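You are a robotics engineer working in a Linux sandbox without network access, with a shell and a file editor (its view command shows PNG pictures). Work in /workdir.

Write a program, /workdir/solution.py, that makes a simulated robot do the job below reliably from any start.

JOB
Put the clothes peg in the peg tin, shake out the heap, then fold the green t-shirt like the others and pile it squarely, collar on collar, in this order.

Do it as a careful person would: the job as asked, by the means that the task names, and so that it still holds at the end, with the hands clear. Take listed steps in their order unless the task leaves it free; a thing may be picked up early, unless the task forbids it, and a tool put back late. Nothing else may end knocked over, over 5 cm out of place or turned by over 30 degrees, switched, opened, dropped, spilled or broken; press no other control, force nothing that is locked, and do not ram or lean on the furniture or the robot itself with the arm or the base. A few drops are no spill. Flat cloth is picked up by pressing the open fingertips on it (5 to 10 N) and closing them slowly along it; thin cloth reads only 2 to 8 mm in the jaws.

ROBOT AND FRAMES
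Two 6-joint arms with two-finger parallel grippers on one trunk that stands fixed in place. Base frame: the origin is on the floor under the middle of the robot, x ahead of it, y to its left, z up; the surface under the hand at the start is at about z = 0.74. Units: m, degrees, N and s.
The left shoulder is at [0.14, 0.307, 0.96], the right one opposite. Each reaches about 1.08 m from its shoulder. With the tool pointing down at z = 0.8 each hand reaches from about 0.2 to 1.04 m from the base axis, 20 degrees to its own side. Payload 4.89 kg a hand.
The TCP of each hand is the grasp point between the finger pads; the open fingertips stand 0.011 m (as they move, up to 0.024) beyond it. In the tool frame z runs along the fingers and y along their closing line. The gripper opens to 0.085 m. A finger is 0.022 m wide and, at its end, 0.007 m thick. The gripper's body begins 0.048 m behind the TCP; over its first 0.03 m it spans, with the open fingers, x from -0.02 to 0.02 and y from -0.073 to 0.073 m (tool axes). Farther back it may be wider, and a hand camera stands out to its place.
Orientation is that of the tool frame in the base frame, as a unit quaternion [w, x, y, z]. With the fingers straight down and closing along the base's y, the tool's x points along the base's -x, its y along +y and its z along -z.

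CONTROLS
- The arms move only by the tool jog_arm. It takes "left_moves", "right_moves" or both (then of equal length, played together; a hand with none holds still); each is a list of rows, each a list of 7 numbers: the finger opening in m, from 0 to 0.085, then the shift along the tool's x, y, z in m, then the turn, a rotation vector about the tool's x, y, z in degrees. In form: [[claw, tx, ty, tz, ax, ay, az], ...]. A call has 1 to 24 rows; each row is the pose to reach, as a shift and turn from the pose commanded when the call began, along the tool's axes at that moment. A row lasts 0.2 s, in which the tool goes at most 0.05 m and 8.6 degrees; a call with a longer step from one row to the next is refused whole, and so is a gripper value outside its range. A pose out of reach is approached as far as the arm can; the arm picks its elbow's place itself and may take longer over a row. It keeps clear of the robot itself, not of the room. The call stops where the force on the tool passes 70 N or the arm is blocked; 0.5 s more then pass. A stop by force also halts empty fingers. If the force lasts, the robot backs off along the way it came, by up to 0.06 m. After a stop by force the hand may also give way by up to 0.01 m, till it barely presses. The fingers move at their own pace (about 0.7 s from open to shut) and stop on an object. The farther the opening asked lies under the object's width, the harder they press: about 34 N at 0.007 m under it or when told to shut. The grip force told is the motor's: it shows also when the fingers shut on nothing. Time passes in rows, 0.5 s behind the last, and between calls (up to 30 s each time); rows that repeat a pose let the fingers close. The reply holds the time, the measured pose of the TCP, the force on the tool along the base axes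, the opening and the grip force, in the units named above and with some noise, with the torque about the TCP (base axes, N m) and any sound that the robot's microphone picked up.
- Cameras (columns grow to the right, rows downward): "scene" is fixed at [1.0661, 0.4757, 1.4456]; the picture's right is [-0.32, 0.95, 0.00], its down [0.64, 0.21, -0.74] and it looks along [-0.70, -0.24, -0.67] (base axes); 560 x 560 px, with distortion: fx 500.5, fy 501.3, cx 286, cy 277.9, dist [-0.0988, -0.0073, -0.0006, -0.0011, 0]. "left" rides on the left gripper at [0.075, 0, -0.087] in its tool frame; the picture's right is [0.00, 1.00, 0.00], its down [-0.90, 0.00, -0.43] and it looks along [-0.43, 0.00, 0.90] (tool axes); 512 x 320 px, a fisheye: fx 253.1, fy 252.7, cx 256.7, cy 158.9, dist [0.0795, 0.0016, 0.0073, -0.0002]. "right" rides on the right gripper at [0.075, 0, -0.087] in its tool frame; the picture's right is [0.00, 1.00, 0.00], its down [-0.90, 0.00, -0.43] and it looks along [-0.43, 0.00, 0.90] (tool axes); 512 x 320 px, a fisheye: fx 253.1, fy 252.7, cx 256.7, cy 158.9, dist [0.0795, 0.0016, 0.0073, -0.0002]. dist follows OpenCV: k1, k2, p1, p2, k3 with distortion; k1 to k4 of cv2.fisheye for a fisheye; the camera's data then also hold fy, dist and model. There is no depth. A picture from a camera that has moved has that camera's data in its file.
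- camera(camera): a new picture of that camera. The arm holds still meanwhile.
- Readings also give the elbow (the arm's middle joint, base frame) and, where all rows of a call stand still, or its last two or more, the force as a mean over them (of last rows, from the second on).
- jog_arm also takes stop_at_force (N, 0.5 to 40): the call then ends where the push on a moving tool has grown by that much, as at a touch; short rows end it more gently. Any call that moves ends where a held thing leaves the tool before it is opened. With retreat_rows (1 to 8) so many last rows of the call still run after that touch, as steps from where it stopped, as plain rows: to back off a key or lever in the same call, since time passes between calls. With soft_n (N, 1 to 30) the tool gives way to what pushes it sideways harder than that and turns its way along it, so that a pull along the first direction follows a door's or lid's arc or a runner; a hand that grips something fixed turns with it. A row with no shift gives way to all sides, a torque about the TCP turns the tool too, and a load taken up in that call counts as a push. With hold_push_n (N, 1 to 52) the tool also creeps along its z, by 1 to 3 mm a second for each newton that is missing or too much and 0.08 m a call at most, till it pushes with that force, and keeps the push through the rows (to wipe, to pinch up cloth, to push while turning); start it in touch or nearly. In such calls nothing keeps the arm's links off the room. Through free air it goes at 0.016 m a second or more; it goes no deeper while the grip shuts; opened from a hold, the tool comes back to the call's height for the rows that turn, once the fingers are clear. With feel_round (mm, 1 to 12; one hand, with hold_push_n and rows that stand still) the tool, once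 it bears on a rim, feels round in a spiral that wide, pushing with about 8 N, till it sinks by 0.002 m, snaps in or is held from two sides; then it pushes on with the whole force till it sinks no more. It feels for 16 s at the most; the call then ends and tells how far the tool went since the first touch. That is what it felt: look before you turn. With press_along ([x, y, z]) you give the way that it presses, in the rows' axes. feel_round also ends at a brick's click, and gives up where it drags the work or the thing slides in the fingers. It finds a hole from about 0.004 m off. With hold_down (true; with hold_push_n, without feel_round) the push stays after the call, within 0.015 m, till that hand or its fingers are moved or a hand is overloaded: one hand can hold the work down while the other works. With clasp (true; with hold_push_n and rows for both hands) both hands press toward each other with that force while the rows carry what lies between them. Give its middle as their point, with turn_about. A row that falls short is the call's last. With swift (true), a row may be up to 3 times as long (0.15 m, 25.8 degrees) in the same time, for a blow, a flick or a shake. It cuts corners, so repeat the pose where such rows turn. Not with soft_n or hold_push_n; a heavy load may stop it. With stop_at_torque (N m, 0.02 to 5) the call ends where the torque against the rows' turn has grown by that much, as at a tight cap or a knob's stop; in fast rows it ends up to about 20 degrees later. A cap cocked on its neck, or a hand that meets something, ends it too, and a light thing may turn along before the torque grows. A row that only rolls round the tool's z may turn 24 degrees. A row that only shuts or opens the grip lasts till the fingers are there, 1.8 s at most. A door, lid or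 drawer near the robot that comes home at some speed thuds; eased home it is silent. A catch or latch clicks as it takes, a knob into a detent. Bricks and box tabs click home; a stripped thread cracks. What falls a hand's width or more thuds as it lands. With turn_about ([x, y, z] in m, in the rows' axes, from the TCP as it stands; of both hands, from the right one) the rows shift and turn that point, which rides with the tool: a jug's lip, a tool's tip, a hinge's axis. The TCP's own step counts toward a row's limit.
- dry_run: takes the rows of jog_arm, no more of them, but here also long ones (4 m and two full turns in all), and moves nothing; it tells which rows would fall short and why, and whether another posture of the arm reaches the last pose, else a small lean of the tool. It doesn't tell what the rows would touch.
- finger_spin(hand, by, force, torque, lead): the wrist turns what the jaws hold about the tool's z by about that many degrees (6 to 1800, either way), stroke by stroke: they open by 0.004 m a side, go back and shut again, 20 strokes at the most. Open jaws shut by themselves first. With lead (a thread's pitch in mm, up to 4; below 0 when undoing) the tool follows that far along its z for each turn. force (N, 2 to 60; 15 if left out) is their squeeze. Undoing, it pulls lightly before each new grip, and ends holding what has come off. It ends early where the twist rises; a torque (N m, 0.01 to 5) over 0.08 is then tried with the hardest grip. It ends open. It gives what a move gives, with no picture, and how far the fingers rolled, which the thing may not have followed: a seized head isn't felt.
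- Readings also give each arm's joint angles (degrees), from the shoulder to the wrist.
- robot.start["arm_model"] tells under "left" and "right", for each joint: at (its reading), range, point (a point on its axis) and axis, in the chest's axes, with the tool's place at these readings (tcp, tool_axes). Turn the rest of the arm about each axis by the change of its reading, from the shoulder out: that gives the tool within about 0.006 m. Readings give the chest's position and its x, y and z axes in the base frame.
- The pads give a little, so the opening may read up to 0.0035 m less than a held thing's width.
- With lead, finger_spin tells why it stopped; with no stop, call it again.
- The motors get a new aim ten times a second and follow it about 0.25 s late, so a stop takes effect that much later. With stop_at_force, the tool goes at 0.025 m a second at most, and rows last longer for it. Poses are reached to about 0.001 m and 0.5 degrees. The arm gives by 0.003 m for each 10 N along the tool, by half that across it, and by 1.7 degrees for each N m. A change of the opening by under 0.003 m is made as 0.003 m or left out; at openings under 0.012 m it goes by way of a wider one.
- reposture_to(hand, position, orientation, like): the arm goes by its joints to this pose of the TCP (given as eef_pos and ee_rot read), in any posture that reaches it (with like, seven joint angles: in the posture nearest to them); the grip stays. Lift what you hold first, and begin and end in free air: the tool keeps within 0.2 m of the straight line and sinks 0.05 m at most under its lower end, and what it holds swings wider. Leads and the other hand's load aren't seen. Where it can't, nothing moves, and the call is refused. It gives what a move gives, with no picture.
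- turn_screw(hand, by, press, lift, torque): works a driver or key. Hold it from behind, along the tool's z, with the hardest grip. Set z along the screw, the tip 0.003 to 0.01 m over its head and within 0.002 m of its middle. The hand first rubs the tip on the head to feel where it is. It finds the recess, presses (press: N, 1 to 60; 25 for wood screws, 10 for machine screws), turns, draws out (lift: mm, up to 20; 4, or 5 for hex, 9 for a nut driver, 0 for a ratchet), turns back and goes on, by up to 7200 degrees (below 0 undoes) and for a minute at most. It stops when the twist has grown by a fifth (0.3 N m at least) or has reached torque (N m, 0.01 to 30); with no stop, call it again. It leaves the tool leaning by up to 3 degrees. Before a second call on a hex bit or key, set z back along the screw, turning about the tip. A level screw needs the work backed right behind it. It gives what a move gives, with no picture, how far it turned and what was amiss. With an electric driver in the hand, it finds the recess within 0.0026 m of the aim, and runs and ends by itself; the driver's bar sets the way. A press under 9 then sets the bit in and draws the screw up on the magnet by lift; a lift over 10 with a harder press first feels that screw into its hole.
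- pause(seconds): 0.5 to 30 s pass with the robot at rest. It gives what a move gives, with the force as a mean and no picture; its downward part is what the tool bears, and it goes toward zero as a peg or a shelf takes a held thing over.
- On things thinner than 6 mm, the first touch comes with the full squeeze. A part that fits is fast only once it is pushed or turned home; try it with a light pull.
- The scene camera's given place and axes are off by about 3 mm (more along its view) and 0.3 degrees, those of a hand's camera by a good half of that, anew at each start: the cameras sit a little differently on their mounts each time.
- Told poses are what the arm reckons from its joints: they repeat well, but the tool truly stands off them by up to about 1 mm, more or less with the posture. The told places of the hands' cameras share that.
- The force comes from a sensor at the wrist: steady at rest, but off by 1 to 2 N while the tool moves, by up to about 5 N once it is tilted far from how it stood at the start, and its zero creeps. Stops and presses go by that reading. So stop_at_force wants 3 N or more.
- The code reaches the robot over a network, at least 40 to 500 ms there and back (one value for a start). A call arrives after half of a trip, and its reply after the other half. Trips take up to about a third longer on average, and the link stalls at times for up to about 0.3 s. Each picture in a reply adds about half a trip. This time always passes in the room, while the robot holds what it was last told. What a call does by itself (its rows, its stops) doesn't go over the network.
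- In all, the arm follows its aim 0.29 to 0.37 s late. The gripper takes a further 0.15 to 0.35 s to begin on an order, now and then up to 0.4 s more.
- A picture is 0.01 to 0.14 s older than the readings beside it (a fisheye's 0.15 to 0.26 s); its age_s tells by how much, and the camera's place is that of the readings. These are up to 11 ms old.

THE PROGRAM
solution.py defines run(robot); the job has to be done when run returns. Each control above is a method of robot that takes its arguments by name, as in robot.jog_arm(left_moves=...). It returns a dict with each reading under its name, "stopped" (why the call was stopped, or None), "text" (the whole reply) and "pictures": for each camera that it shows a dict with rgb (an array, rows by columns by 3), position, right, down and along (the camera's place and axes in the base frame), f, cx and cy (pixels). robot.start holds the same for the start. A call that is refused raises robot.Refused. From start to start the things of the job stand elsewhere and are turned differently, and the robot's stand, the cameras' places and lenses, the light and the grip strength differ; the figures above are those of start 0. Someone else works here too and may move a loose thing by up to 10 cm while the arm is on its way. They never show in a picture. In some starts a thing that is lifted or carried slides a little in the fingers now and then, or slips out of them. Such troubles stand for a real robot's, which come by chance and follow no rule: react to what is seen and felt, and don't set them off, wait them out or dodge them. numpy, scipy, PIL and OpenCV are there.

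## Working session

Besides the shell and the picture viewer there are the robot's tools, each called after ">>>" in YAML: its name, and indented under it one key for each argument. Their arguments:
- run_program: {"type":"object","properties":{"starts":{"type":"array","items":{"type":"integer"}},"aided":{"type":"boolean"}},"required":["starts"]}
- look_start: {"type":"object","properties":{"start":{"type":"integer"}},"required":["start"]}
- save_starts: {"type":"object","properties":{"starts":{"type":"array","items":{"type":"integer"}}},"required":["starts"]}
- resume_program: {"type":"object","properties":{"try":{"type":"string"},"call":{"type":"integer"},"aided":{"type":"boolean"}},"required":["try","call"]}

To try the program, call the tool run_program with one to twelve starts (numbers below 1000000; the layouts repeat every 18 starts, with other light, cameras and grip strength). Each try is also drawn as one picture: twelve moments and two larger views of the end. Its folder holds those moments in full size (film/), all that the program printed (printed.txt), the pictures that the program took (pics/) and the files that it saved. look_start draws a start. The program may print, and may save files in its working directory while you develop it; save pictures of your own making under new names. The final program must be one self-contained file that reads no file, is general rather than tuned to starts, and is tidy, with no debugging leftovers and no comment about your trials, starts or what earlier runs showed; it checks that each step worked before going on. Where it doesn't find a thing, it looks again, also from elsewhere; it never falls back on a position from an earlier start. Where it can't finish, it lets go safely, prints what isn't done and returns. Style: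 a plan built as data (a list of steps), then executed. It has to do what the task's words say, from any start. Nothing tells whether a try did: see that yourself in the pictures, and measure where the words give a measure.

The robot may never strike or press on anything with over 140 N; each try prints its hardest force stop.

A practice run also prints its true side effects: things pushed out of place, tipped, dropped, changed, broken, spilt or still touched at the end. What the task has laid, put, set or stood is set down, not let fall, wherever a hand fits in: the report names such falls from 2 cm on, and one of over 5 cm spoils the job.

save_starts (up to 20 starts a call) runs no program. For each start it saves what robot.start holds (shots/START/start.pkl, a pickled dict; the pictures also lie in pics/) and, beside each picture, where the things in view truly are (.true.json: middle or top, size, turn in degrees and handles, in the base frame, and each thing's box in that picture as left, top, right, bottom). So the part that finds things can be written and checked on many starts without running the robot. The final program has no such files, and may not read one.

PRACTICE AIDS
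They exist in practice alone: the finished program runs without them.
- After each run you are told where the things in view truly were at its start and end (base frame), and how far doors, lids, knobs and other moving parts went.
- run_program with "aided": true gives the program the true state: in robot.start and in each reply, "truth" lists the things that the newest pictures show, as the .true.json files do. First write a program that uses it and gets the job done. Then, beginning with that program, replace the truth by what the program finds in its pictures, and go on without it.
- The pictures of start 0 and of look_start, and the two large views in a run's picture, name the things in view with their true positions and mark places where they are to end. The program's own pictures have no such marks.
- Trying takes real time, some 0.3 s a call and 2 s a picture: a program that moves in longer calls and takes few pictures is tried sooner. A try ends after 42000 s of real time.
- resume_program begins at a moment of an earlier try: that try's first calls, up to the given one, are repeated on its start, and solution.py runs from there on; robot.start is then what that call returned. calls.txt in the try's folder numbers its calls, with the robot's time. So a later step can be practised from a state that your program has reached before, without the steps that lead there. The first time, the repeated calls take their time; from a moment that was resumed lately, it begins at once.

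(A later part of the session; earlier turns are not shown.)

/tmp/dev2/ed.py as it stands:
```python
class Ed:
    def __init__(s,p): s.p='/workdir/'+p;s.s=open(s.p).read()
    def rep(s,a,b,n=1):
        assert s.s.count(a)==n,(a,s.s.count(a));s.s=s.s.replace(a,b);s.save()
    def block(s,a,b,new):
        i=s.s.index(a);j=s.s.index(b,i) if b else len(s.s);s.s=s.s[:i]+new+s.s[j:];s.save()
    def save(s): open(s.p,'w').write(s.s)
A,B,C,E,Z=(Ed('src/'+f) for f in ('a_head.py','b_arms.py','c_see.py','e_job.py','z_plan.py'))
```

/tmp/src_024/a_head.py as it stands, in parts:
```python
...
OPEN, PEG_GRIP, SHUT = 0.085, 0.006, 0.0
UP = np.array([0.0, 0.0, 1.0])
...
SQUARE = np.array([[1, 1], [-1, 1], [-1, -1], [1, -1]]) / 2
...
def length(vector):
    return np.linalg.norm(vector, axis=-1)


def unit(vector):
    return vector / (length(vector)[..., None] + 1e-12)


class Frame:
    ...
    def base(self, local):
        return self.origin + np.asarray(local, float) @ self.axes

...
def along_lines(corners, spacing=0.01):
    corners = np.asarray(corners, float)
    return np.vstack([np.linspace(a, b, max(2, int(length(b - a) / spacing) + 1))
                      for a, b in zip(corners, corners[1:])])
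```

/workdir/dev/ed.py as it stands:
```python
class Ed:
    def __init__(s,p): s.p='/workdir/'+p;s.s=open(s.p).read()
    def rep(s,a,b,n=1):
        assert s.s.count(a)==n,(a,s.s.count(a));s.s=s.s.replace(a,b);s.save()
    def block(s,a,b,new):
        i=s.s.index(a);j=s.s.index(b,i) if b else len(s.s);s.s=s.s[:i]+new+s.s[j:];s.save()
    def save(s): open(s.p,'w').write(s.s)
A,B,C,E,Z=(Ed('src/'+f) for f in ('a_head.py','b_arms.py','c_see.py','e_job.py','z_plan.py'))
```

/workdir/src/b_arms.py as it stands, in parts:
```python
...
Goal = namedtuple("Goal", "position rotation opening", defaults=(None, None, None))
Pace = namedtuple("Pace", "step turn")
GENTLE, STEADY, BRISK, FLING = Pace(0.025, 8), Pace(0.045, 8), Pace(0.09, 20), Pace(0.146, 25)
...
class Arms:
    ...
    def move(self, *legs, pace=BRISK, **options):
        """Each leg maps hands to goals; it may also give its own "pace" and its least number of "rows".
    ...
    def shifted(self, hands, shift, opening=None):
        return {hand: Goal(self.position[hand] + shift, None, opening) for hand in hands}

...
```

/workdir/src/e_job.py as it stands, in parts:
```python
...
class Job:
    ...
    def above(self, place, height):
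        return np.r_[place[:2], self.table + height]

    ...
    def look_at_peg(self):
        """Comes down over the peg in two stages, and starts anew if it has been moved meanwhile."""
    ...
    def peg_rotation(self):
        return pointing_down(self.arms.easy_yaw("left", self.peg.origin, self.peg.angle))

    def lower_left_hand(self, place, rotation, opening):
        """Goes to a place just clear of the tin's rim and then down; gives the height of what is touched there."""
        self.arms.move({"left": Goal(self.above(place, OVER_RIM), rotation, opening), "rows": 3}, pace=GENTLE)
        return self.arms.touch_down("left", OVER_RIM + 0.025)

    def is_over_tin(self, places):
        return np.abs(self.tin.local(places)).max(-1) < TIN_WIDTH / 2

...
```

```bash
cd /workdir && sed -n 1,400p src/e_job.py
```

```text
# ---------------------------------------------------------------- the job

STILL = {"rows": 1}
HIGH = SHIRT_LENGTH + 0.04
FLAP = 0.21
BOTH_HALVES = 0.0055
SMOOTH_HEIGHT = 0.058
OVER_RIM = TIN_HEIGHT + 0.007
ROUNDED_EDGES = np.array([0.01, 0.008])
Rest = namedtuple("Rest", "frame height")


def shakes(leg_at):
    """Two sharp shakes; leg_at gives the leg that takes the hands so far ahead and up."""
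    return [leg_at(0.07, 0.1) | {"pace": FLING}, STILL, leg_at(0, 0) | {"pace": FLING}, STILL] * 2


def hem_grips(left, right, hem_side):
    """Where each hand takes the hem, given its corners as the robot sees them; x points outward along the hem."""
    grips = {}
    for hand, corner in zip(HANDS, (left, right)):
        frame = Frame(corner, bearing(SIDE[hand] * (left - right)))
        grips[hand] = Frame(frame.base([-0.02, 0.018 * SIDE[hand] * hem_side]), frame.angle)
    return grips


class Job:
    """The steps of the job and what they have found out. The bench frame stands on the table's near edge,
    midway between the pile and the tin, with x running away from the robot."""

    def __init__(self, robot):
        self.robot = robot
        self.arms = Arms(robot)
        self.bench = self.lane = self.pile = self.pile_top = self.tin = self.peg = None
        self.tints = {}
        self.span = self.next_hand = self.hem_side = self.body = self.half = None
        self.rest = self.pile_out_of_reach = self.pile_home = None
        self.leniency = 1.0

    @property
    def table(self):
        return self.arms.table

    def above(self, place, height):
        return np.r_[place[:2], self.table + height]

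    # ------------------------------------------------------------ looking

    def view(self, camera):
        picture = self.robot.camera(camera=camera)["pictures"][camera]
        return View(picture, camera not in HANDS or self.arms.gap(camera) > 0.08, self.tints.get(camera))

    def survey(self, middle):
        """Pictures of the table round a place, from both empty hands."""
        x = np.clip(middle[0] - 0.1, 0.4, 0.58)
        self.arms.move({hand: Goal(self.above([x, middle[1] + 0.22 * SIDE[hand]], 0.55), pointing_down(0, -12), OPEN)
                        for hand in HANDS}, STILL)
        return [self.view(hand) for hand in HANDS]

    def peer_goal(self, hand, place, height, ahead=0.04):
        """The pose from which a hand's camera looks on a place as steeply as the arm's reach allows."""
        for pitch in range(-15, 25, 3):
            shift = ahead - height * np.tan(np.radians(pitch + 15))
            goal = Goal(self.above(place + [shift, 0], height), pointing_down(0, pitch), OPEN)
            if not self.arms.must_lean(hand, goal):
                break
        return goal

    def find_things(self):
        whole_table = dict(middle=[0.65, 0], half_size=np.array([0.55, 1.0]), cell=0.004)
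        heap, self.tints["scene"] = find_heap(Chart([self.view("scene")], self.table + 0.06, [0.7, 0], np.array([0.38, 0.5]), 0.005))
        heap = np.array([0.6, 0.0]) if heap is None else heap
        for offset in ([0.6, 0], [0.5, -0.12], [0.68, 0.12]):
            views = self.survey(np.add(offset, [0, heap[1]]))
            for hand, view in zip(HANDS, views):
                view.tints = self.tints[hand] = find_heap(Chart([view], self.table + 0.06, heap, 0.3, 0.005))[1]
            if not all(view.tints for view in views):
                continue
            self.tints["scene"] = self.tints["scene"] or self.tints["right"]
            low, high = (Chart(views, self.table + height, **whole_table) for height in (0.008, TIN_HEIGHT))
            self.peg, self.tin, self.pile = find_peg(low), find_tin(high), find_pile(high)
            SHOW('things', high, peg=self.peg, tin=self.tin, pile=self.pile)  #dbg
            if self.peg and self.tin and self.pile:
                things = np.vstack([self.pile_corners(), self.peg.origin, self.tin.origin])
                self.bench = find_table_edge(low, things)
                return
        raise Setback("the heap, the peg, the tin and the pile aren't all to be seen")

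    def pile_corners(self):
        return self.pile.frame.base(SQUARE * [self.pile.length, self.pile.width])

    def look_at_pile(self):
        for _ in range(3):
            expected = self.pile.frame.origin
            self.arms.move({"right": self.peer_goal("right", expected, 0.42)}, STILL)
            chart = Chart([self.view("right")], self.pile_top - 0.005, expected, 0.36)
            pile = find_pile(chart) or find_pile(Chart(self.survey(expected + [0, 0.3]), self.pile_top, expected, 0.5))
            SHOW('pile', chart, pile=pile)  #dbg
            if pile:
                self.pile = pile
                if length(pile.frame.origin - expected) < 0.03:
                    return
        raise Setback("the pile isn't to be seen")

    def measure_pile(self):
        self.pile_top = self.table + 0.04
        self.look_at_pile()
        self.arms.move({"right": Goal(self.above(self.pile.frame.origin, 0.1), pointing_down(), 0.03)})
        self.pile_top = self.arms.touch_down("right", 0.11)
        self.arms.move(self.arms.shifted(["right"], 0.08 * UP))
        self.look_at_pile()

    # ------------------------------------------------------------ the peg

    def search_for_peg(self, near):
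        for offset in ([0, 0], [-0.1, -0.15], [0.1, 0.1]):
            peg = find_peg(Chart(self.survey(near + [0.05, -0.22] + offset), self.table + 0.008, near, 0.45, 0.004))
            if peg:
                return peg
        raise Setback("the peg is no longer to be seen")

    def look_at_peg(self):
        """Comes down over the peg in two stages, and starts anew if it has been moved meanwhile."""
        arms, heights = self.arms, [0.2, 0.075]
        for _ in range(8):
            expected, raised = self.peg.origin, TIN_HEIGHT * self.is_over_tin(self.peg.origin)
            arms.move({"left": Goal(self.above(expected, raised + heights[0]), self.peg_rotation(), OPEN)}, STILL)
            chart = Chart([self.view("left")], self.table + raised + 0.01, expected, 0.18, 0.0015)
            peg = find_peg(chart)
            SHOW('peg', chart, peg=peg)  #dbg
            if peg and length(peg.origin - expected) < 0.02:
                heights.pop(0)
            else:
                heights = [0.2, 0.075]
                arms.move({"left": Goal(self.above(expected, 0.2))})
            self.peg = peg or self.search_for_peg(expected)
            if not heights:
                return
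        raise Setback("the peg doesn't keep still")

    def peg_rotation(self):
        return pointing_down(self.arms.easy_yaw("left", self.peg.origin, self.peg.angle))

    def lower_left_hand(self, place, rotation, opening):
        """Goes to a place just clear of the tin's rim and then down; gives the height of what is touched there."""
        self.arms.move({"left": Goal(self.above(place, OVER_RIM), rotation, opening), "rows": 3}, pace=GENTLE)
        return self.arms.touch_down("left", OVER_RIM + 0.025)

    def is_over_tin(self, places):
        return np.abs(self.tin.local(places)).max(-1) < TIN_WIDTH / 2

    def draw_peg_clear(self):
        """Draws the peg away from the tin with the fingertips, if there is no room for a finger between them."""
        fingers = along_lines(self.peg.base(SQUARE * [0.035, 0.085]))
        if self.is_over_tin(fingers).any() and not self.is_over_tin(self.peg.origin):
            away = unit(self.peg.origin - self.tin.origin)
            self.lower_left_hand(self.peg.origin + 0.005 * away, self.peg_rotation(), PEG_GRIP)
            self.arms.move(self.arms.shifted(["left"], np.r_[0.05 * away, 0]), pace=Pace(0.008, 8), hold_push_n=4)
            self.arms.move(self.arms.shifted(["left"], 0.07 * UP), pace=GENTLE)
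            self.look_at_peg()

    def pick_up_peg(self):
        """Takes the peg from the table, or from the tin's rim if it has slipped onto that."""
        arms, place, ground = self.arms, self.peg.origin, self.table
        if self.is_over_tin(place):
            arms.move({"left": Goal(self.above(place, TIN_HEIGHT), self.peg_rotation(), 0.04)}, pace=GENTLE)
        else:
            ground = self.lower_left_hand(place, self.peg_rotation(), 0.04)
            if arms.must_lean("left", Goal(self.above(place, 0), self.peg_rotation())):
                arms.move(arms.shifted(["left"], 0.001 * UP, 0.021), {"rows": 3}, pace=GENTLE)
                arms.touch_down("left", 0.025)
        arms.move(arms.shifted(["left"], 0.002 * UP), {"left": Goal(opening=PEG_GRIP)}, {"rows": 3}, pace=GENTLE)
        if not self.holds_peg():
            raise Setback("the peg isn't between the fingers")
        arms.table = ground
        arms.move({"left": Goal(self.above(place, OVER_RIM))}, pace=GENTLE)

    def tin_from_afar(self):
        """The tin as the fixed camera finds it, or else as it was last seen."""
        return find_tin(Chart([self.view("scene")], self.table + 0.035, self.tin.origin, 0.25)) or self.tin

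    def look_at_tin(self):
        """Centres the left hand's camera over the tin; gives the chart of what it sees there."""
        height = 0.2
        for _ in range(4):
            expected, yaw = self.tin.origin, self.tin_yaw()
            self.arms.move({"left": Goal(self.above(expected + 0.06 * heading(yaw), height), pointing_down(yaw, -8),
                                         OPEN)}, STILL)
            chart = Chart([self.view("left")], self.table + TIN_HEIGHT, expected, 0.22, 0.002)
            tin = find_tin(chart)
            SHOW('tin', chart, tin=tin)  #dbg
            self.tin = tin or self.tin_from_afar()
            if tin and length(tin.origin - expected) < 0.025:
                return chart
            height += 0.0 if tin else 0.08
        raise Setback("the tin isn't to be seen")

    def tin_yaw(self):
        """The yaw at which the held peg lies along a diagonal of the tin."""
        return self.arms.easy_yaw("left", self.tin.origin, self.tin.angle + 45, 90)

    def put_peg_in_tin(self):
        if length(self.tin_from_afar().origin - self.tin.origin) > 0.025:
            raise Setback("the tin has been moved")
        if self.lower_left_hand(self.tin.origin, pointing_down(self.tin_yaw()), PEG_GRIP) > self.table + 0.018:
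            raise Setback("the peg didn't get down to the tin's floor")
        self.let_go_of_peg()

    def let_go_of_peg(self):
        self.arms.move({"left": Goal(opening=0.028)}, {"rows": 3}, pace=GENTLE)
        self.arms.move(self.arms.shifted(["left"], 0.09 * UP), {"left": Goal(opening=OPEN)}, pace=GENTLE)

    def holds_peg(self):
        return abs(self.arms.opening["left"] - PEG_GRIP) < 1e-4 and 0.0095 < self.arms.gap("left") < 0.025

    def peg_is_in_tin(self):
        return lies_in_tin(self.look_at_tin(), self.tin)

    def stow_peg(self):
        if not self.peg_is_in_tin():
            self.look_at_peg()
            self.draw_peg_clear()
            self.pick_up_peg()
            self.put_peg_in_tin()
            if not self.peg_is_in_tin():
                raise Setback("the peg isn't in the tin")
        self.mark_lane()

    # ------------------------------------------------------------ the room on the table

    def mark_lane(self):
        right = self.bench.local(self.pile_corners())[:, 1].max()
        left = self.bench.local(self.tin.base(SQUARE * TIN_WIDTH))[:, 1].min()
        self.bench = Frame(self.bench.base([0, (left + right) / 2]), self.bench.angle)
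        self.lane = left - right

    def at(self, depth, side, height):
        return self.above(self.bench.base([depth, side]), height)

    def depth_of(self, x):
        """The depth on the bench that lies this far ahead of the robot."""
        return (x - self.bench.origin[0]) / self.bench.axes[0, 0]

    @property
    def hang_depth(self):
        return max(0.17, self.depth_of(0.5))

    @property
    def trail_depth(self):
        return max(0.04, self.depth_of(0.34))

    def from_pile(self, places):
        """How far places are from the pile; negative on it."""
        return (np.abs(self.pile.frame.local(places)) - [self.pile.length / 2, self.pile.width / 2]).max(-1)

    def room(self, places):
        """How far places are from the pile, from the tin and from the sides of the lane behind them."""
        from_tin = np.abs(self.tin.local(places)).max(-1) - TIN_WIDTH / 2
        return np.min([self.from_pile(places), from_tin, 0.32 - np.abs(self.bench.local(places)[..., 1])], axis=0)

    # ------------------------------------------------------------ handling cloth

    def see_shirt(self, depth=0.38, height=0.005):
        middle = self.bench.base([depth, 0])
        return Outline(Chart(self.survey(middle), self.table + height, middle, np.array([0.52, 0.65])))

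    def pinch(self, grips, coming_turns):
        """Pinches up the cloth at a frame for each hand, closing across the frame's x.
        The wrists are set so that they can make their coming turns."""
        arms, over, down = self.arms, {}, {"pace": STEADY}
        for hand, grip in grips.items():
            yaw = arms.easy_yaw(hand, grip.origin, grip.angle, coming_turn=coming_turns[hand])
            ground = self.pile_top if self.from_pile(grip.origin) < 0.02 else self.table
            over[hand] = Goal(np.r_[grip.origin, ground + 0.13], pointing_down(yaw), 0.05)
            down[hand] = Goal(np.r_[grip.origin, ground + 0.008])
        if "would meet" in arms.foresee(over, {hand: Goal(down[hand].position - 0.008 * UP) for hand in grips}):
            raise Setback("the robot would be in its own way")
        arms.move(over, down)
        if any(length(arms.position[hand] - down[hand].position) > 0.03 for hand in grips):
            raise Setback("a hand can't get to the cloth")
        with suppress(Setback):
            arms.move({"rows": 6}, arms.shifted(grips, 0.004 * UP, SHUT) | {"rows": 4}, pace=GENTLE, hold_push_n=7)
        if not all(arms.holds(hand) for hand in grips):
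            arms.move(arms.shifted(grips, 0.001 * UP, SHUT), {"rows": 3}, pace=GENTLE)
        if not all(arms.holds(hand) for hand in grips):
            raise Setback("a pinch caught no cloth")

    def take_corners(self, tips):
        """Pinches up a corner for each hand and turns it to point away from the other hand."""
        arms, grips = self.arms, {}
        for hand, tip in tips.items():
            onto_table = max(0, 0.022 - self.bench.local(tip.origin)[0]) * self.bench.axes[0]
            places = along_lines([tip.origin, tip.base([-0.07, 0])]) + onto_table
            free = self.room(places) > 0.035
            if not free.any():
                raise Setback("the shirt's tip lies where it can't be pinched")
            place = places[free][0]
            upright = arms.upright_margin(hand, place) > -0.02
            grips[hand] = Frame(place, tip.angle if upright else np.degrees(arms.reach[hand].azimuth(place)))
        turns = {hand: wrap(self.bench.angle + 90 * SIDE[hand] - tip.angle) for hand, tip in tips.items()}
        self.pinch(grips, turns)
        arms.move({hand: Goal(self.above(tip.base([-0.04, 0]), 0.14),
                              Rotation.from_euler("z", turns[hand], degrees=True) * arms.wished[hand])
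                   for hand, tip in tips.items()})

    def check_hold(self, hands=HANDS):
        if not all(self.arms.holds(hand) for hand in hands):
            raise Setback("the shirt has slipped out of the fingers")

    def let_go(self, legs):
        self.check_hold()
        self.arms.move(*legs, pace=GENTLE)

    # ------------------------------------------------------------ shaking out

    def grab_heap(self, hand):
        arms = self.arms
        outline = self.see_shirt(0.3, 0.04)
        room = np.maximum(self.room(outline.points) - 0.06, -self.from_pile(outline.points) - 0.03)
        fit = np.min([outline.depth(outline.points), room,
                      arms.upright_margin(hand, outline.points), self.bench.local(outline.points)[:, 0] - 0.04], axis=0)
        grip = Frame(outline.points[fit.argmax()], self.bench.angle + 90)
        SHOW('heap', outline.chart, mask=outline.mask, dots=[grip.origin])  #dbg
        if outline.area < 0.2 * SHIRT_AREA:
            rotation = pointing_down(arms.easy_yaw(hand, grip.origin, grip.angle))
            arms.move({hand: Goal(self.above(grip.origin, 0.2), rotation), OTHER[hand]: self.watch_goal(OTHER[hand])},
                      {hand: Goal(self.above(grip.origin, 0.06)), "pace": STEADY}, {hand: Goal(opening=SHUT)}, {"rows": 2})
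            if arms.holds(hand):
                return
        arms.move({OTHER[hand]: self.watch_goal(OTHER[hand])})
        self.pinch({hand: grip}, {hand: 0})

    def watch_goal(self, hand):
        """The pose from which a hand sees the shirt hang from the other one."""
        return Goal(self.at(self.hang_depth - 0.03, 0.44 * SIDE[hand], 0.27),
                    pointing_down(self.bench.angle - 10 * SIDE[hand], 0, -60 * SIDE[hand]), OPEN)

    def hang(self, hand):
        """Lets the shirt hang free from one hand; gives how far down it reaches."""
        arms, other, side = self.arms, OTHER[hand], SIDE[hand]
        legs = [{hand: Goal(self.at(self.hang_depth, 0.12 * side, 0.4))}]
        if arms.holds(other):
            arms.move(legs.pop() | {other: Goal(self.at(self.hang_depth, -0.18 * side, 0.3))})
            self.check_hold([hand])
            legs = [{other: Goal(opening=OPEN)}, {"rows": 2}]
        arms.move(*legs, {hand: Goal(self.at(self.hang_depth, 0, 0.88)), other: self.watch_goal(other)}, {"rows": 3})
        self.check_hold([hand])
        plane = upright_grid(Frame(arms.position[hand][:2], self.bench.angle), arms.position[hand][2] - 0.95, 0.95)
        cloth = self.view(other).shirt_on(plane)
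        DBG('hang', None if cloth is None else arms.position[hand][2] - cloth[:, 2].min())  #dbg
        return SHIRT_LENGTH / 2 if cloth is None else arms.position[hand][2] - cloth[:, 2].min()

    def see_trailed(self, hand, near, height, *legs):
        """Runs the legs; then a free hand looks at the part of the shirt that lies near a place."""
        self.arms.move(*legs, {hand: self.peer_goal(hand, near + [0, 0.05 * SIDE[hand]], height, 0)}, STILL)
        self.check_hold([OTHER[hand]])
        return Outline(Chart([self.view(hand)], self.table + 0.006, near, 0.4))

    def lowest_tip(self, hand):
        """Lets the shirt hang from one hand, trails its lowest tip onto the table and finds it there."""
        depth, side = self.hang_depth, SIDE[hand]
        self.span = self.hang(hand)
        outline = self.see_trailed(
            OTHER[hand], self.bench.base([depth, -0.07 * side]), 0.27,
            {hand: Goal(self.at(depth, -0.1 * side, self.span + 0.01)), "rows": 4},
            {hand: Goal(self.at(depth, 0.23 * side, max(0.14, self.span - 0.25))), "pace": STEADY})
        tip = outline.tip(self.bench.angle - 90 * side, 20)
        SHOW('tip', outline.chart, mask=outline.mask, dots=[tip.origin])  #dbg
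        return tip

    def take_far_corners(self):
        """Passes the shirt from hand to hand by its lowest tip, till they hold two corners that lie far apart."""
        self.grab_heap("right")
        for count, hand in enumerate(("right", "left") * 2):
            self.take_corners({OTHER[hand]: self.lowest_tip(hand)})
            if count and self.span > 0.85 * SHIRT_LENGTH:
                self.next_hand = hand
                return
        raise Setback("the shirt doesn't come to hang at its full length")

    def trail(self, hand, width, drop):
        """Shakes the shirt between the hands and trails its lower part onto the table;
        one hand then lets go and looks at it."""
        arms, side = self.arms, SIDE[hand]

        def both(depth, height, apart=width, **timing):
            return {each: Goal(self.at(depth, SIDE[each] * apart / 2, height)) for each in HANDS} | timing

        near, far = self.trail_depth, np.clip(self.depth_of(0.88), 0.38, 0.5)
        low = np.clip(drop + 0.05 - (far - near), 0.14, 0.2)
        arms.move(both(self.hang_depth, HIGH), *shakes(lambda ahead, up: both(self.hang_depth + ahead, HIGH + up)),
                  both(far + 0.04, max(0.54, drop + 0.08), rows=5))
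        self.check_hold()
        arms.move(both(far - max(0, 0.48 - drop) / 2, drop), both(near, low, min(width, 0.56)), both(near, 0.1, 0.38),
                  pace=STEADY)
        return self.see_trailed(hand, self.bench.base([far - 0.06, 0]), 0.42, {hand: Goal(opening=OPEN)}, {"rows": 3},
                                {hand: Goal(self.at(near, 0.19 * side, 0.25)),
                                 OTHER[hand]: Goal(self.at(near, -0.24 * side, 0.11))})
```

```bash
cd /workdir && sed -n 400,770p src/e_job.py; cat src/z_plan.py; cat dev/pegnear.py; cat dev/build.py
```

```text
                                 OTHER[hand]: Goal(self.at(near, -0.24 * side, 0.11))})

    def tauten(self, hold, most, *where):
        """Draws the hands apart, at a place as Hold.at takes it, till the shirt is taut between them."""
        self.check_hold()
        if hold.width < most:
            self.arms.move(hold.at(*where, slack=hold.width - most), pace=Pace(0.01, 8), stop_at_force=3.5)
            hold.width = Hold(self.arms).width
            self.check_hold()
        DBG('width', hold.width)  #dbg

    def stretch(self, most):
        """Lifts the shirt and draws it taut; gives how far apart the hands then are."""
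        hold = Hold(self.arms, self.bench.angle)
        hold.width = np.clip(hold.width, 0.28, 0.73 * SHIRT_WIDTH)
        self.arms.move(hold.at(self.bench, self.hang_depth + 0.05, 0.3), hold.at(self.bench, self.hang_depth, HIGH))
        self.tauten(hold, most, self.bench, self.hang_depth, HIGH)
        return hold.width

    def within_reach(self, tips):
        """Whether the hands can get to these tips and stay clear of each other there."""
        places = self.arms.position | {hand: self.above(tip.origin, 0) for hand, tip in tips.items()}
        return (self.arms.elbow_room(**places) > 0.11 and length(places["left"] - places["right"]) > 0.2
                and all(self.arms.shortfall(hand, places[hand])[0] < 0.015 for hand in tips))

    def take_hem(self):
        """The hands take the lowest corner in turn, till they hold both sleeves and the hem hangs lowest at its
        full width; then they take its two corners."""
        hand, width, drop = self.next_hand, self.span - 0.15, 0.38
        for count in range(8):
            outline = self.trail(hand, width, drop)
            extent = self.bench.local(outline.points)[:, 0].max() - self.trail_depth
            DBG('extent', extent)  #dbg
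            if extent < 0.15:
                break
            corners = outline.corners(self.bench.angle, np.clip(extent - 0.16, 0.05, 0.2))
            share = length(np.subtract(*corners)) / SHIRT_WIDTH
            is_level = abs(self.bench.axes[0] @ np.subtract(*corners)) < 0.12
            is_hem = outline.is_square_end(*corners) and is_level and 0.8 < share < 1.05 and extent > 0.27
            is_whole = is_hem and share > 0.93 - 0.003 * count
            tips = hem_grips(*corners, 1)
            if not is_whole:
                tips = {hand: outline.tip(self.bench.angle + 45 * SIDE[hand] * is_hem, 45)}
            SHOW('trail', outline.chart, mask=outline.mask, dots=[tip.origin for tip in tips.values()])  #dbg
            DBG('trail', hand, drop, *[self.bench.local(tip.origin) for tip in tips.values()])  #dbg
            if not self.within_reach(tips):
                tips, is_hem, is_whole = {hand: self.lowest_tip(OTHER[hand])}, False, False
            if is_whole:
                self.arms.move({OTHER[hand]: Goal(opening=OPEN)}, {"rows": 3},
                               self.arms.shifted([OTHER[hand]], 0.13 * UP, OPEN))
            self.take_corners(tips)
            width = self.stretch(SHIRT_DIAGONAL - 2 * INSET) - 0.03
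            if is_whole and width < SHIRT_WIDTH:
                return self.lay_by_hem(-1)
            hand = hand if is_hem else OTHER[hand]
            drop = np.interp(width, [0.43, 0.66], [0.6, 0.48]) if extent > 0.25 else 0.38
        raise Setback("the hands don't find the hem")

    def lay_by_hem(self, hem_side):
        """Shakes the shirt by its hem and lays it out with the hem far from the robot (1) or near it (-1)."""
        hold, lane = Hold(self.arms, self.bench.angle), Frame(self.bench.base([0, -0.01]), self.bench.angle)
        hold.width -= 0.006
        if hem_side < 0:
            turn = hold.farthest(lane, 0.64, HIGH)
            start, end = turn - 0.42, np.clip(turn - 0.58, 0.02, 0.06)
            legs = [hold.at(lane, turn, HIGH - fall, 0.01, pace=FLING) for fall in (0, 0.02, 0.16)]
        else:
            end = hold.farthest(lane, 0.76, 0.01) - 0.04
            start, turn = self.hang_depth, max(end - SHIRT_LENGTH - 0.05, -0.05, self.depth_of(0.29))
            legs = [hold.at(lane, turn, HIGH, pace=STEADY), STILL, hold.at(lane, turn, min(0.56, 0.85 * (end - turn)))]
        self.arms.move(hold.at(lane, start, HIGH, 0.02),
                       *shakes(lambda ahead, up: hold.at(lane, start + ahead, HIGH + up, 0.02)), {"rows": 2})
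        self.check_hold()
        self.arms.move(*legs, hold.at(lane, end - 0.13 * hem_side, 0.07))
        self.arms.move(hold.at(lane, end - 0.05 * hem_side, 0.012), hold.at(lane, end, 0.01), pace=GENTLE)
        self.let_go(hold.release(lane, end, 0.01, 0.025 * hem_side))
        self.hem_side = hem_side

    def spread(self):
        """Takes the shirt up by its hem and lays it out anew, till it lies open and square with its front up.
        Laying it the other way round turns it over."""
        openest = 0.0
        for attempt in range(5):
            outline = self.see_shirt()
            self.body = body = find_body(outline, self.bench.angle + 90 + 90 * self.hem_side)
            SHOW('flat', outline.chart, mask=outline.mask, lines=[body.frame.base(np.array([[.32, .5], [0, .5], [0, 0], [body.collar or .3, 0], [0, 0], [0, -.5], [.32, -.5]]) * [1, body.width])] if body else [])  #dbg
            if not body:
                break
            overhang = max(0, -self.bench.local(body.frame.base([0.94 * SHIRT_LENGTH, 0]))[0])
            openest = max(openest, outline.area / SHIRT_AREA + 0.7 * overhang / SHIRT_LENGTH)
            is_shaken_out = openest > 0.81 - 0.025 * attempt
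            DBG('flat', outline.area / SHIRT_AREA, _L['shirt'] and _L['shirt']['lies_open'], openest, body.collar, body.is_square)  #dbg
            if is_shaken_out and body.is_square and body.collar:
                return
            if attempt and body.width < 0.86 * SHIRT_WIDTH:
                break
            corners = outline.corners(body.frame.angle + 180)[::self.hem_side]
            self.take_corners(hem_grips(*corners, self.hem_side))
            if self.stretch(SHIRT_WIDTH + 0.03) > SHIRT_WIDTH + 0.02:
                break
            turn_over = not body.collar and (attempt or is_shaken_out and body.is_square)
            self.lay_by_hem(-self.hem_side if turn_over else self.hem_side)
        raise Setback("the shirt doesn't come to lie open")

    # ------------------------------------------------------------ folding

    def crease_ends(self, half_length):
        """Where the hands pinch both layers of the halved shirt, from the middle of its fold, x toward the collar."""
        stations = 0.025, min(half_length - 0.075, SHIRT_LENGTH - half_length - 0.052)
        return {hand: np.array([x, -self.pile.width / 2]) for hand, x in zip(HANDS, stations)}

    def place_for_half(self, way):
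        """Where to lay the halved shirt, turned toward the pile, so that both folds have room to spare, and how far
        it can be drawn there. The frame stands on the fold with the left hand at +y; the collar lies along x * way."""
        arms, best = self.arms, (-np.inf, None, None)
        origins = self.bench.base(np.mgrid[0.05:0.66:0.02, -0.1:0.26:0.02].reshape(2, -1).T)
        for turn, draw in product(range(0, 91, 5), (0.44, 0.5, 0.56)):
            axes = Frame([0, 0], self.bench.angle - way * turn).axes
            margins = []
            for x, height in ((draw * way, 0.38), (0, 0.015)):
                hands = {hand: origins + [x, 0.22 * SIDE[hand]] @ axes for hand in HANDS}
                margins.append(arms.elbow_room(**hands) - 0.19)
                for hand, places in hands.items():
                    points = np.c_[places, np.full(len(places), self.table + height)]
                    margins += [0.06 - 10 * arms.shortfall(hand, points), places[:, 0] - 0.25]
            for places in hands.values():
                margins += [self.room(places) - 0.05, self.bench.local(places)[:, 0] + 0.02]
            hands = {hand: origins + way * end @ axes for hand, end in self.crease_ends(self.pile.length).items()}
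            margins.append(arms.elbow_room(**hands) - 0.18)
            for hand, places in hands.items():
                margins += [self.room(places) - 0.05, arms.upright_margin(hand, places) + 0.02,
                            self.bench.local(places)[:, 0] - 0.05]
            for corner in (SQUARE + [0.5, 0]) * [way * self.pile.length, self.pile.width]:
                places = origins + corner @ axes
                margins += [self.room(places) + 0.02, 0.4 - np.abs(self.bench.local(places)[:, 0] - 0.38)]
            score = np.minimum(margins, 0.025).min(0) + 0.2 * np.minimum(margins, 0.1).mean(0) + 0.25 * draw
            if score.max() > best[0]:
                best = (score.max(), Frame(origins[score.argmax()], self.bench.angle - way * turn), draw)
                worst = np.array(margins)[:, score.argmax()]  #dbg
        DBG('half place', way, best[2], self.bench.local(best[1].origin), best[1].angle - self.bench.angle, np.argsort(worst)[:4], np.sort(worst)[:4])  #dbg
        return best[1:]

    def fold_in_half(self):
        """Lifts the shirt by the middles of its sides and lays it down with the hem's half underneath."""
        body, way = self.body, -self.hem_side
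        place, draw = self.place_for_half(way)
        fold = body.collar - self.pile.length - 0.008
        sides = {hand: way * SIDE[hand] * (body.width / 2 - 0.022) for hand in HANDS}
        grips = {hand: Frame(body.frame.base([fold, y]), body.frame.angle + 90) for hand, y in sides.items()}
        here = Frame(body.frame.base([fold, 0]), body.frame.angle + 90 - 90 * way)
        self.pinch(grips, dict.fromkeys(HANDS, wrap(place.angle - here.angle)))
        hold = Hold(self.arms)
        self.arms.move(hold.at(here, 0, 0.44), pace=STEADY)
        self.tauten(hold, SHIRT_WIDTH - 0.04, here, 0, 0.44)
        hold.width -= 0.004
        start = hold.farthest(place, draw * way, 0.38)
        self.arms.move(hold.at(place, start, 0.42), STILL, pace=STEADY)
        self.check_hold()
        self.arms.move(hold.at(place, start, 0.35), hold.at(place, 0, 0.015), pace=STEADY)
        self.let_go(hold.release(place, 0, 0.015, -0.04 * way))
        self.half = Frame(place.origin, place.angle + 90 - 90 * way)

    def see_half(self):
        """The halved shirt: its frame, on the middle of the fold with x toward the collar, and its length."""
        outline = self.see_shirt(self.bench.local(self.half.base([0.15, 0]))[0])
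        stations = np.linspace(-0.16, 0.16, 17)
        fold = outline.cuts(self.half, 1, stations)[:, 0]
        strokes = outline.chest_print()
        if np.isnan(fold).any() or strokes is None:
            raise Setback("the halved shirt isn't where it was laid")
        slope, offset = np.polyfit(stations, fold, 1)
        frame = Frame(self.half.base([offset, 0]), self.half.angle - np.degrees(np.arctan(slope)))
        sides = np.median(outline.cuts(frame, 0, np.linspace(0.03, 0.07, 5)), axis=0)
        middle = (sides.mean() + frame.local(bounding_box(strokes)[0].origin)[1]) / 2
        frame = Frame(frame.base([0, middle]), frame.angle)
        half_length = outline.cuts(frame, 1, np.linspace(-0.12, 0.12, 31))[:, 1].max()
        SHOW('half', outline.chart, mask=outline.mask, pile=Pile(Frame(frame.base([half_length / 2, 0]), frame.angle), half_length, self.pile.width))  #dbg
        DBG('half', half_length, sides, middle, slope, offset, np.ptp(fold - slope * stations))  #dbg
        if abs(half_length - self.pile.length - 0.003) > 0.015 * self.leniency or np.ptp(sides) < 0.87 * SHIRT_WIDTH:
            self.leniency += 0.1
            raise Setback("the first fold isn't right")
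        return frame, half_length

    def fold_sides(self):
        """Lifts the halved shirt along one crease and lays it down with both its sides turned under.
        If the right hand's pinch reads too thin to hold the lower half too, it is made again nearer the fold."""
        self.arms.move({"left": Goal(self.at(self.hang_depth, 0.25, 0.4))})
        self.look_at_pile()
        self.half, half_length = self.see_half()
        ends = self.crease_ends(half_length)
        self.pinch_crease(self.half, ends)
        for _ in range(2):
            if self.arms.gap("right") < BOTH_HALVES:
                DBG('pinch again', self.arms.gap("right"))  #dbg
                self.arms.move({"right": Goal(opening=0.05), "rows": 4}, {"rows": 2}, pace=GENTLE, hold_push_n=4)
                ends["right"] = ends["right"] - [0.012, 0]
                self.pinch_crease(self.half, {"right": ends["right"]})
        self.lay_by_crease(self.half, ends, half_length / 2 - 0.004, 0.004, 0.008)

    def pinch_crease(self, frame, ends):
        self.pinch({hand: Frame(frame.base(end), frame.angle) for hand, end in ends.items()},
                   dict.fromkeys(HANDS, wrap(self.pile.frame.angle - frame.angle)))

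    def laying_legs(self, hold, rest, station, slant, wider):
        """The legs that bring the hanging shirt over its place of rest, lay its lower side down going out,
        lay the remainder on that coming back, and let go."""
        width, top = self.pile.width + wider, rest.height
        edge = Frame(rest.frame.base([station, -self.pile.width / 2]), rest.frame.angle + 90)
        slanted = Frame(edge.base([0, -slant]), edge.angle)
        over = [hold.at(slanted, width - FLAP - 0.01, top + width + FLAP + 0.03)]
        out = [hold.at(slanted, width - 0.01 - left, top + width + left) for left in (FLAP - 0.01, -0.03)]
        back = [hold.at(edge, width / 2, top + width / 2 + 0.02), hold.at(edge, 0.021, top + 0.02)]
        return over, out, back, hold.release(edge, 0.021, top + 0.02, -0.035)

    def nearest_rest(self, hold, rest, *aims):
        """The nearest place of rest, going leftward from the given one, at which both arms can lay the shirt."""
        for shift, hold.pitch in product(np.arange(0, 0.3, 0.04), (0, -12, -24)):
            shifted = Rest(Frame(rest.frame.base([-shift, 0]), rest.frame.angle), rest.height)
            if "fall short" not in self.arms.foresee(*chain(*self.laying_legs(hold, shifted, *aims))):
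                DBG('lay', shift, hold.pitch, *aims)  #dbg
                return shifted, shift
        raise Setback("both hands can't reach the pile")

    def lay_by_crease(self, frame, ends, middle, slant, wider):
        """Lifts the shirt by the pinched ends of its near crease, given in a frame with the x of its middle, and
        lays it on the pile; or on the table for the time being, if the pile is out of reach."""
        arms, (left, right) = self.arms, (frame.base(ends[hand]) for hand in HANDS)
        hold, here = Hold(arms), Frame((left + right) / 2, bearing(left - right) - 90)
        hold.width += 0.004
        arms.move(hold.at(here, 0.03, 0.15), hold.at(here, 0.1, self.pile.width + FLAP + 0.08), pace=STEADY)
        self.check_hold()
        aims = frame.local(here.origin)[0] - middle, slant, wider
        self.rest, self.pile_out_of_reach = self.nearest_rest(
            hold, Rest(self.pile.frame, self.pile_top - self.table), *aims)
        if self.pile_out_of_reach:
            behind = self.bench.base([self.bench.local(self.pile_corners())[:, 0].max() + 0.2, 0.02])
            self.rest, _ = self.nearest_rest(hold, Rest(Frame(behind, self.pile.frame.angle), 0), *aims)
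        over, out, back, release = self.laying_legs(hold, self.rest, *aims)
        arms.move(*over, {"rows": 3}, pace=STEADY)
        self.check_hold()
        arms.move(*out, pace=GENTLE)
        arms.move(*back, pace=GENTLE)
        self.let_go(release)
        arms.move(arms.shifted(HANDS, [0.12, 0, 0.12]), {"left": Goal(self.at(self.hang_depth, 0.35, 0.35))})

    def see_folded(self):
        place = self.rest.frame.origin
        self.arms.move({"right": self.peer_goal("right", place, 0.42)}, STILL)
        outline = Outline(Chart([self.view("right")], self.table + self.rest.height + 0.01, place, 0.45, 0.002))
        SHOW('final', outline.chart, mask=outline.mask, pile=self.pile._replace(frame=self.rest.frame))  #dbg
        DBG('final', _L['shirt'] and _L['shirt']['top_z'] - self.pile_top, outline.chart.area(outline.chart.of(View.pile) > 0.5))  #dbg
        return outline

    def misfit(self, outline):
        """How far the piled shirt is from neat: under 1 it is near enough to the pile in size and on all edges,
        and square, with crisp corners at the fold and nothing sticking out."""
        frame, size = self.pile.frame, np.array([self.pile.length, self.pile.width]) + ROUNDED_EDGES
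        local = frame.local(outline.points)
        edges = np.array([local.min(0) + size / 2, local.max(0) - size / 2])
        box, box_size = bounding_box(outline.points)
        cuts = [outline.cuts(box, axis, np.linspace(-0.45, 0.45, 31) * box_size[axis]) * [-1, 1] for axis in (0, 1)]
        sticks_out = np.nanmax(cuts, axis=1) - np.nanpercentile(cuts, 75, axis=1)
        corners = box.base(SQUARE * box_size)
        bluntness = -outline.depth(corners[frame.local(corners)[:, 0] < 0])
        DBG('fit', outline.area / box_size.prod(), *[(q.ravel() * 1000).round().astype(int) for q in (edges, box_size - size, sticks_out, bluntness[np.argsort(-frame.local(corners[frame.local(corners)[:, 0] < 0])[:, 1])])], wrap(box.angle - frame.angle, 180))  #dbg
        return max(np.abs(edges).max() / 0.018, np.abs(box_size - size).max() / 0.016, sticks_out.max() / 0.015,
                   (1 - outline.area / box_size.prod()) / 0.085, bluntness.max() / 0.025)

    def has_lump(self):
        """Whether the piled shirt stands too high to be smooth, as the left hand's camera sees it from the side."""
        across = Frame(self.pile.frame.base([-0.08, 0]), self.pile.frame.angle + 90)
        sideways = pointing_down(across.angle - 10, 0, -60) * Rotation.from_euler("z", 20, degrees=True)
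        low = Goal(self.above(across.base([0.1, 0.33]), 0.06), sideways, OPEN)
        high = low._replace(position=low.position + 0.2 * UP)
        if "fall short" in self.arms.foresee({"left": high}, {"left": low}):
            return False
        self.arms.move({"left": high}, {"left": low, "pace": STEADY}, STILL)
        cloth = self.view("left").shirt_on(upright_grid(across, self.pile_top, 0.12))
        self.arms.move({"left": high})
        DBG('lump', None if cloth is None else cloth[:, 2].max() - self.pile_top)  #dbg
        return cloth is not None and SMOOTH_HEIGHT * self.leniency < cloth[:, 2].max() - self.pile_top < 0.11

    def square_up(self):
        """Takes the folded shirt up by its near edge and lays it on the pile anew, till it lies squarely there."""
        slant, wider = 0.004, 0.008
        for tries_left in reversed(range(3 + bool(self.pile_out_of_reach))):
            if self.pile_out_of_reach:
                self.pile_home = self.pile_home or self.pile.frame
                self.push_pile(self.pile.frame.base([-self.pile_out_of_reach - 0.04, 0]))
                self.look_at_pile()
            outline, frame = self.see_folded(), self.rest.frame
            if not self.pile_out_of_reach:
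                misfit = self.misfit(outline)
                if misfit < self.leniency and not self.has_lump():
                    return
                self.leniency += 0.03
                tries_left *= misfit < 1.6
            stations = np.linspace(-0.13, 0.1, 12)
            near, far = outline.cuts(frame, 0, stations).T
            fold = outline.cuts(frame, 1, np.median(near) + np.linspace(0.025, 0.22, 12))[:, 0]
            DBG('edges', near, far, fold)  #dbg
            if not tries_left or np.isnan(fold).any():
                break
            edge, collar = np.poly1d(np.polyfit(stations, near, 1)), frame.local(outline.points)[:, 0].max()
            ends = {hand: [x, edge(x) + 0.015] for hand, x in zip(HANDS, (fold[0] + 0.03, collar - 0.085))}
            slant += np.clip((fold[0] - fold[6:].min()) / 2, -0.01, 0.01)
            wider += np.clip((self.pile.width / 2 + 0.006 - np.median(far)) / 2, -0.01, 0.01)
            self.pinch_crease(frame, ends)
            self.lay_by_crease(frame, ends, (fold[0] + collar) / 2, slant, wider)
        raise Setback("the shirt doesn't lie neatly on the pile")

    def push_pile(self, goal):
        """Slides the pile along its length to a place, with the tips of the open fingers against one end."""
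        arms, frame = self.arms, self.pile.frame
        way = np.sign(frame.local(goal)[0])
        behind = -way * frame.axes[0]
        reach = self.pile.length / 2 + 0.02
        arms.move({"right": Goal(self.above(frame.origin + (reach + 0.03) * behind, 0.17),
                                 pointing_down(frame.angle, 12 * (way > 0)), OPEN)},
                  {"right": Goal(self.above(frame.origin + (reach + 0.03) * behind, 0.008 - drawn_back(OPEN))),
                   "pace": GENTLE})
        arms.move({"right": Goal(np.r_[goal + reach * behind, arms.position["right"][2]])},
                  pace=GENTLE, stop_at_force=28)
        self.pile = self.pile._replace(frame=Frame(arms.position["right"][:2] - reach * behind, frame.angle))
        arms.move(arms.shifted(["right"], np.r_[0.03 * behind, 0]), arms.shifted(["right"], np.r_[0.03 * behind, 0.17]))
        DBG('pushed')  #dbg

    def return_pile(self):
        """Slides the pile back, if it had to be drawn within reach."""
        if not self.pile_home:
            return
        for _ in range(3):
            self.push_pile(self.pile_home.origin)
            self.rest = self.rest._replace(frame=self.pile.frame)
            box = bounding_box(self.see_folded().points)[0]
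            turn = wrap(box.angle - self.pile_home.angle, 180)
            self.pile = self.pile._replace(frame=Frame(box.origin, self.pile_home.angle + turn))
            if abs(self.pile_home.local(box.origin)[0]) < 0.025:
                self.pile_home = None
                return
        raise Setback("the pile isn't back in its place")

    def check_peg(self):
        self.stow_peg()

    def recover(self):
        """Sets down whatever the hands hold, the peg where it lay and the shirt in the lane, lifts them clear
        and slides the pile back to its place."""
        arms = self.arms
        if self.holds_peg():
            arms.move({"left": Goal(self.above(arms.position["left"], OVER_RIM))}, pace=GENTLE)
            self.lower_left_hand(self.peg.origin, self.peg_rotation(), PEG_GRIP)
            self.let_go_of_peg()
        holding = [hand for hand in HANDS if arms.holds(hand)]
        heights = {hand: arms.position[hand][2] - self.table for hand in HANDS}
        rise = max(0, 0.15 - min(heights.values()))
        lifted = {hand: Goal(arms.position[hand] + rise * (heights[hand] < 0.4) * UP) for hand in HANDS}
        parting = np.array([0, 0.04, 0]) * (len(holding) < 2 and arms.elbow_room(**arms.position) < 0.3)
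        arms.move(lifted, {hand: Goal(np.maximum(goal.position + SIDE[hand] * parting, [0.38, -np.inf, 0]))
                           for hand, goal in lifted.items()}, pace=STEADY)
        if holding:
            sides = {hand: SIDE[hand] * (0.14 * (len(holding) - 1) if hand in holding else 0.35) for hand in HANDS}
            arms.move({hand: Goal(self.at(self.hang_depth + 0.2, sides[hand], 0.6), pointing_down()) for hand in HANDS},
                      {hand: Goal(self.at(0.15, sides[hand], 0.07)) for hand in holding})
        arms.move({hand: Goal(opening=OPEN) for hand in HANDS}, {"rows": 3})
        if holding:
            arms.move(arms.shifted(holding, 0.15 * UP))
        if self.pile_home:
            self.arms.move({"left": Goal(self.at(self.hang_depth, 0.35, 0.35))})
            self.push_pile(self.pile_home.origin)
            self.pile_home = None


# ---------------------------------------------------------------- the plan

Step = namedtuple("Step", "name action back_to")
PLAN = [
    Step("find the things", Job.find_things, Job.find_things),
    Step("measure the pile", Job.measure_pile, Job.find_things),
    Step("put the peg in the tin", Job.stow_peg, Job.stow_peg),
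    Step("take the shirt by two far corners", Job.take_far_corners, Job.take_far_corners),
    Step("take it by its hem", Job.take_hem, Job.take_far_corners),
    Step("shake it out and spread it", Job.spread, Job.take_far_corners),
    Step("fold it in half", Job.fold_in_half, Job.take_far_corners),
    Step("fold its sides under", Job.fold_sides, Job.take_far_corners),
    Step("get it squarely on the pile", Job.square_up, Job.take_far_corners),
    Step("leave the pile in its place", Job.return_pile, Job.return_pile),
    Step("see that the peg is still in the tin", Job.check_peg, Job.check_peg),
]
MOST_SETBACKS = 10


def run(robot):
    job = Job(robot)
    index = setbacks = 0
    index = RESUME(job)  #dbg
    while index < len(PLAN):
        step = PLAN[index]
        STEP(step.name, job)  #dbg
        try:
            step.action(job)
            index += 1
        except (Setback, robot.Refused) as setback:
            print(f"Setback in '{step.name}': {setback}")
            DBG('SETBACK', setback)  #dbg
            for _ in range(3):
                try:
                    job.recover()
                    break
                except (Setback, robot.Refused):
                    continue
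            setbacks += 1
            if setbacks > MOST_SETBACKS:
                print("Not done: " + "; ".join(step.name for step in PLAN[index:]))
                return
            index = [other.action for other in PLAN].index(step.back_to)
    print("Done: the peg is in its tin and the green t-shirt lies folded on the pile.")

del PLAN[3:]
_L['limit'] = 1500
_put = Job.put_peg_in_tin
def _move(job):
    """Test only: sets the peg down once as near the shoulder as the table allows, lying across the arm."""
    Job.put_peg_in_tin = _put
    r = job.arms.reach['left']
    P = np.array([r.shoulder[:2] + d * heading(az) for d in np.arange(0.2, 0.4, 0.005) for az in range(-40, 10, 3)])
    p = P[(job.bench.local(P)[:, 0] > 0.02) & (length(P - job.tin.origin) > 0.125)][0]
    DBG('MOVED', p, length(p - r.shoulder[:2]), job.table)
    job.lower_left_hand(p, pointing_down(job.arms.easy_yaw('left', p, np.degrees(r.azimuth(p)) + 85)), PEG_GRIP)
    job.let_go_of_peg()
    raise Setback("test move")
Job.put_peg_in_tin = _move
MOST_SETBACKS = 4
def _end(job): DBG('TABLE', job.table, job.pile_top)
PLAN.append(Step('harness', _end, _end))
import glob,sys,re
def source(dbg=True):
    s=''.join(open(f).read() for f in sorted(glob.glob('/workdir/src/*.py')))
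    if not dbg: s=''.join(l for l in s.splitlines(True) if not l.rstrip().endswith('#dbg'))
    return s
if __name__=='__main__':
    if sys.argv[1:]==['final']: s=source(False)
    else: s=source()+open('/workdir/dev/hook.py').read()+''.join(open(f).read() for f in sys.argv[1:])
    open('/workdir/solution.py','w').write(s);compile(s,'solution.py','exec');print(len(s.splitlines()),'lines')
```

```bash
cd /workdir/dev && cp -r ../src /tmp/src_027 && python3 - <<'EOF'
from ed import *
E.rep('''        arms, heights = self.arms, [0.2, 0.075]
        for _ in range(8):''','''        arms, stages = self.arms, [0.2, 0.075]
        heights = list(stages)
        for _ in range(8):''')
E.rep('''                heights = [0.2, 0.075]
                arms.move({"left": Goal(self.above(expected, 0.2))})''','''                stages[-1] += 0.0 if peg else 0.04
                heights = list(stages)
                arms.move({"left": Goal(self.above(expected, 0.2))})''')
E.rep('''    def draw_peg_clear(self):
        """Draws the peg away from the tin with the fingertips, if there is no room for a finger between them."""
        fingers = along_lines(self.peg.base(SQUARE * [0.035, 0.085]))
        if self.is_over_tin(fingers).any() and not self.is_over_tin(self.peg.origin):
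            away = unit(self.peg.origin - self.tin.origin)
            self.lower_left_hand(self.peg.origin + 0.005 * away, self.peg_rotation(), PEG_GRIP)
            self.arms.move(self.arms.shifted(["left"], np.r_[0.05 * away, 0]), pace=Pace(0.008, 8), hold_push_n=4)
            self.arms.move(self.arms.shifted(["left"], 0.07 * UP), pace=GENTLE)
            self.look_at_peg()
''','''    def draw_peg_from(self, place):
        away = unit(self.peg.origin - place)
        self.lower_left_hand(self.peg.origin + 0.005 * away, self.peg_rotation(), PEG_GRIP)
        self.arms.move(self.arms.shifted(["left"], np.r_[0.05 * away, 0]), pace=Pace(0.008, 8), hold_push_n=4)
        self.arms.move(self.arms.shifted(["left"], 0.07 * UP), pace=GENTLE)
        self.look_at_peg()

    def draw_peg_clear(self):
        """Draws the peg along with the fingertips, if it lies too near the robot or the tin to be gripped."""
        shoulder = self.arms.reach["left"].shoulder[:2]
        if length(self.peg.origin - shoulder) < 0.23:
            self.draw_peg_from(shoulder)
        fingers = along_lines(self.peg.base(SQUARE * [0.035, 0.085]))
        if self.is_over_tin(fingers).any() and not self.is_over_tin(self.peg.origin):
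            self.draw_peg_from(self.tin.origin)
''')
EOF
cd .. && python3 dev/build.py dev/pegnear.py
```

```text
1603 lines
```

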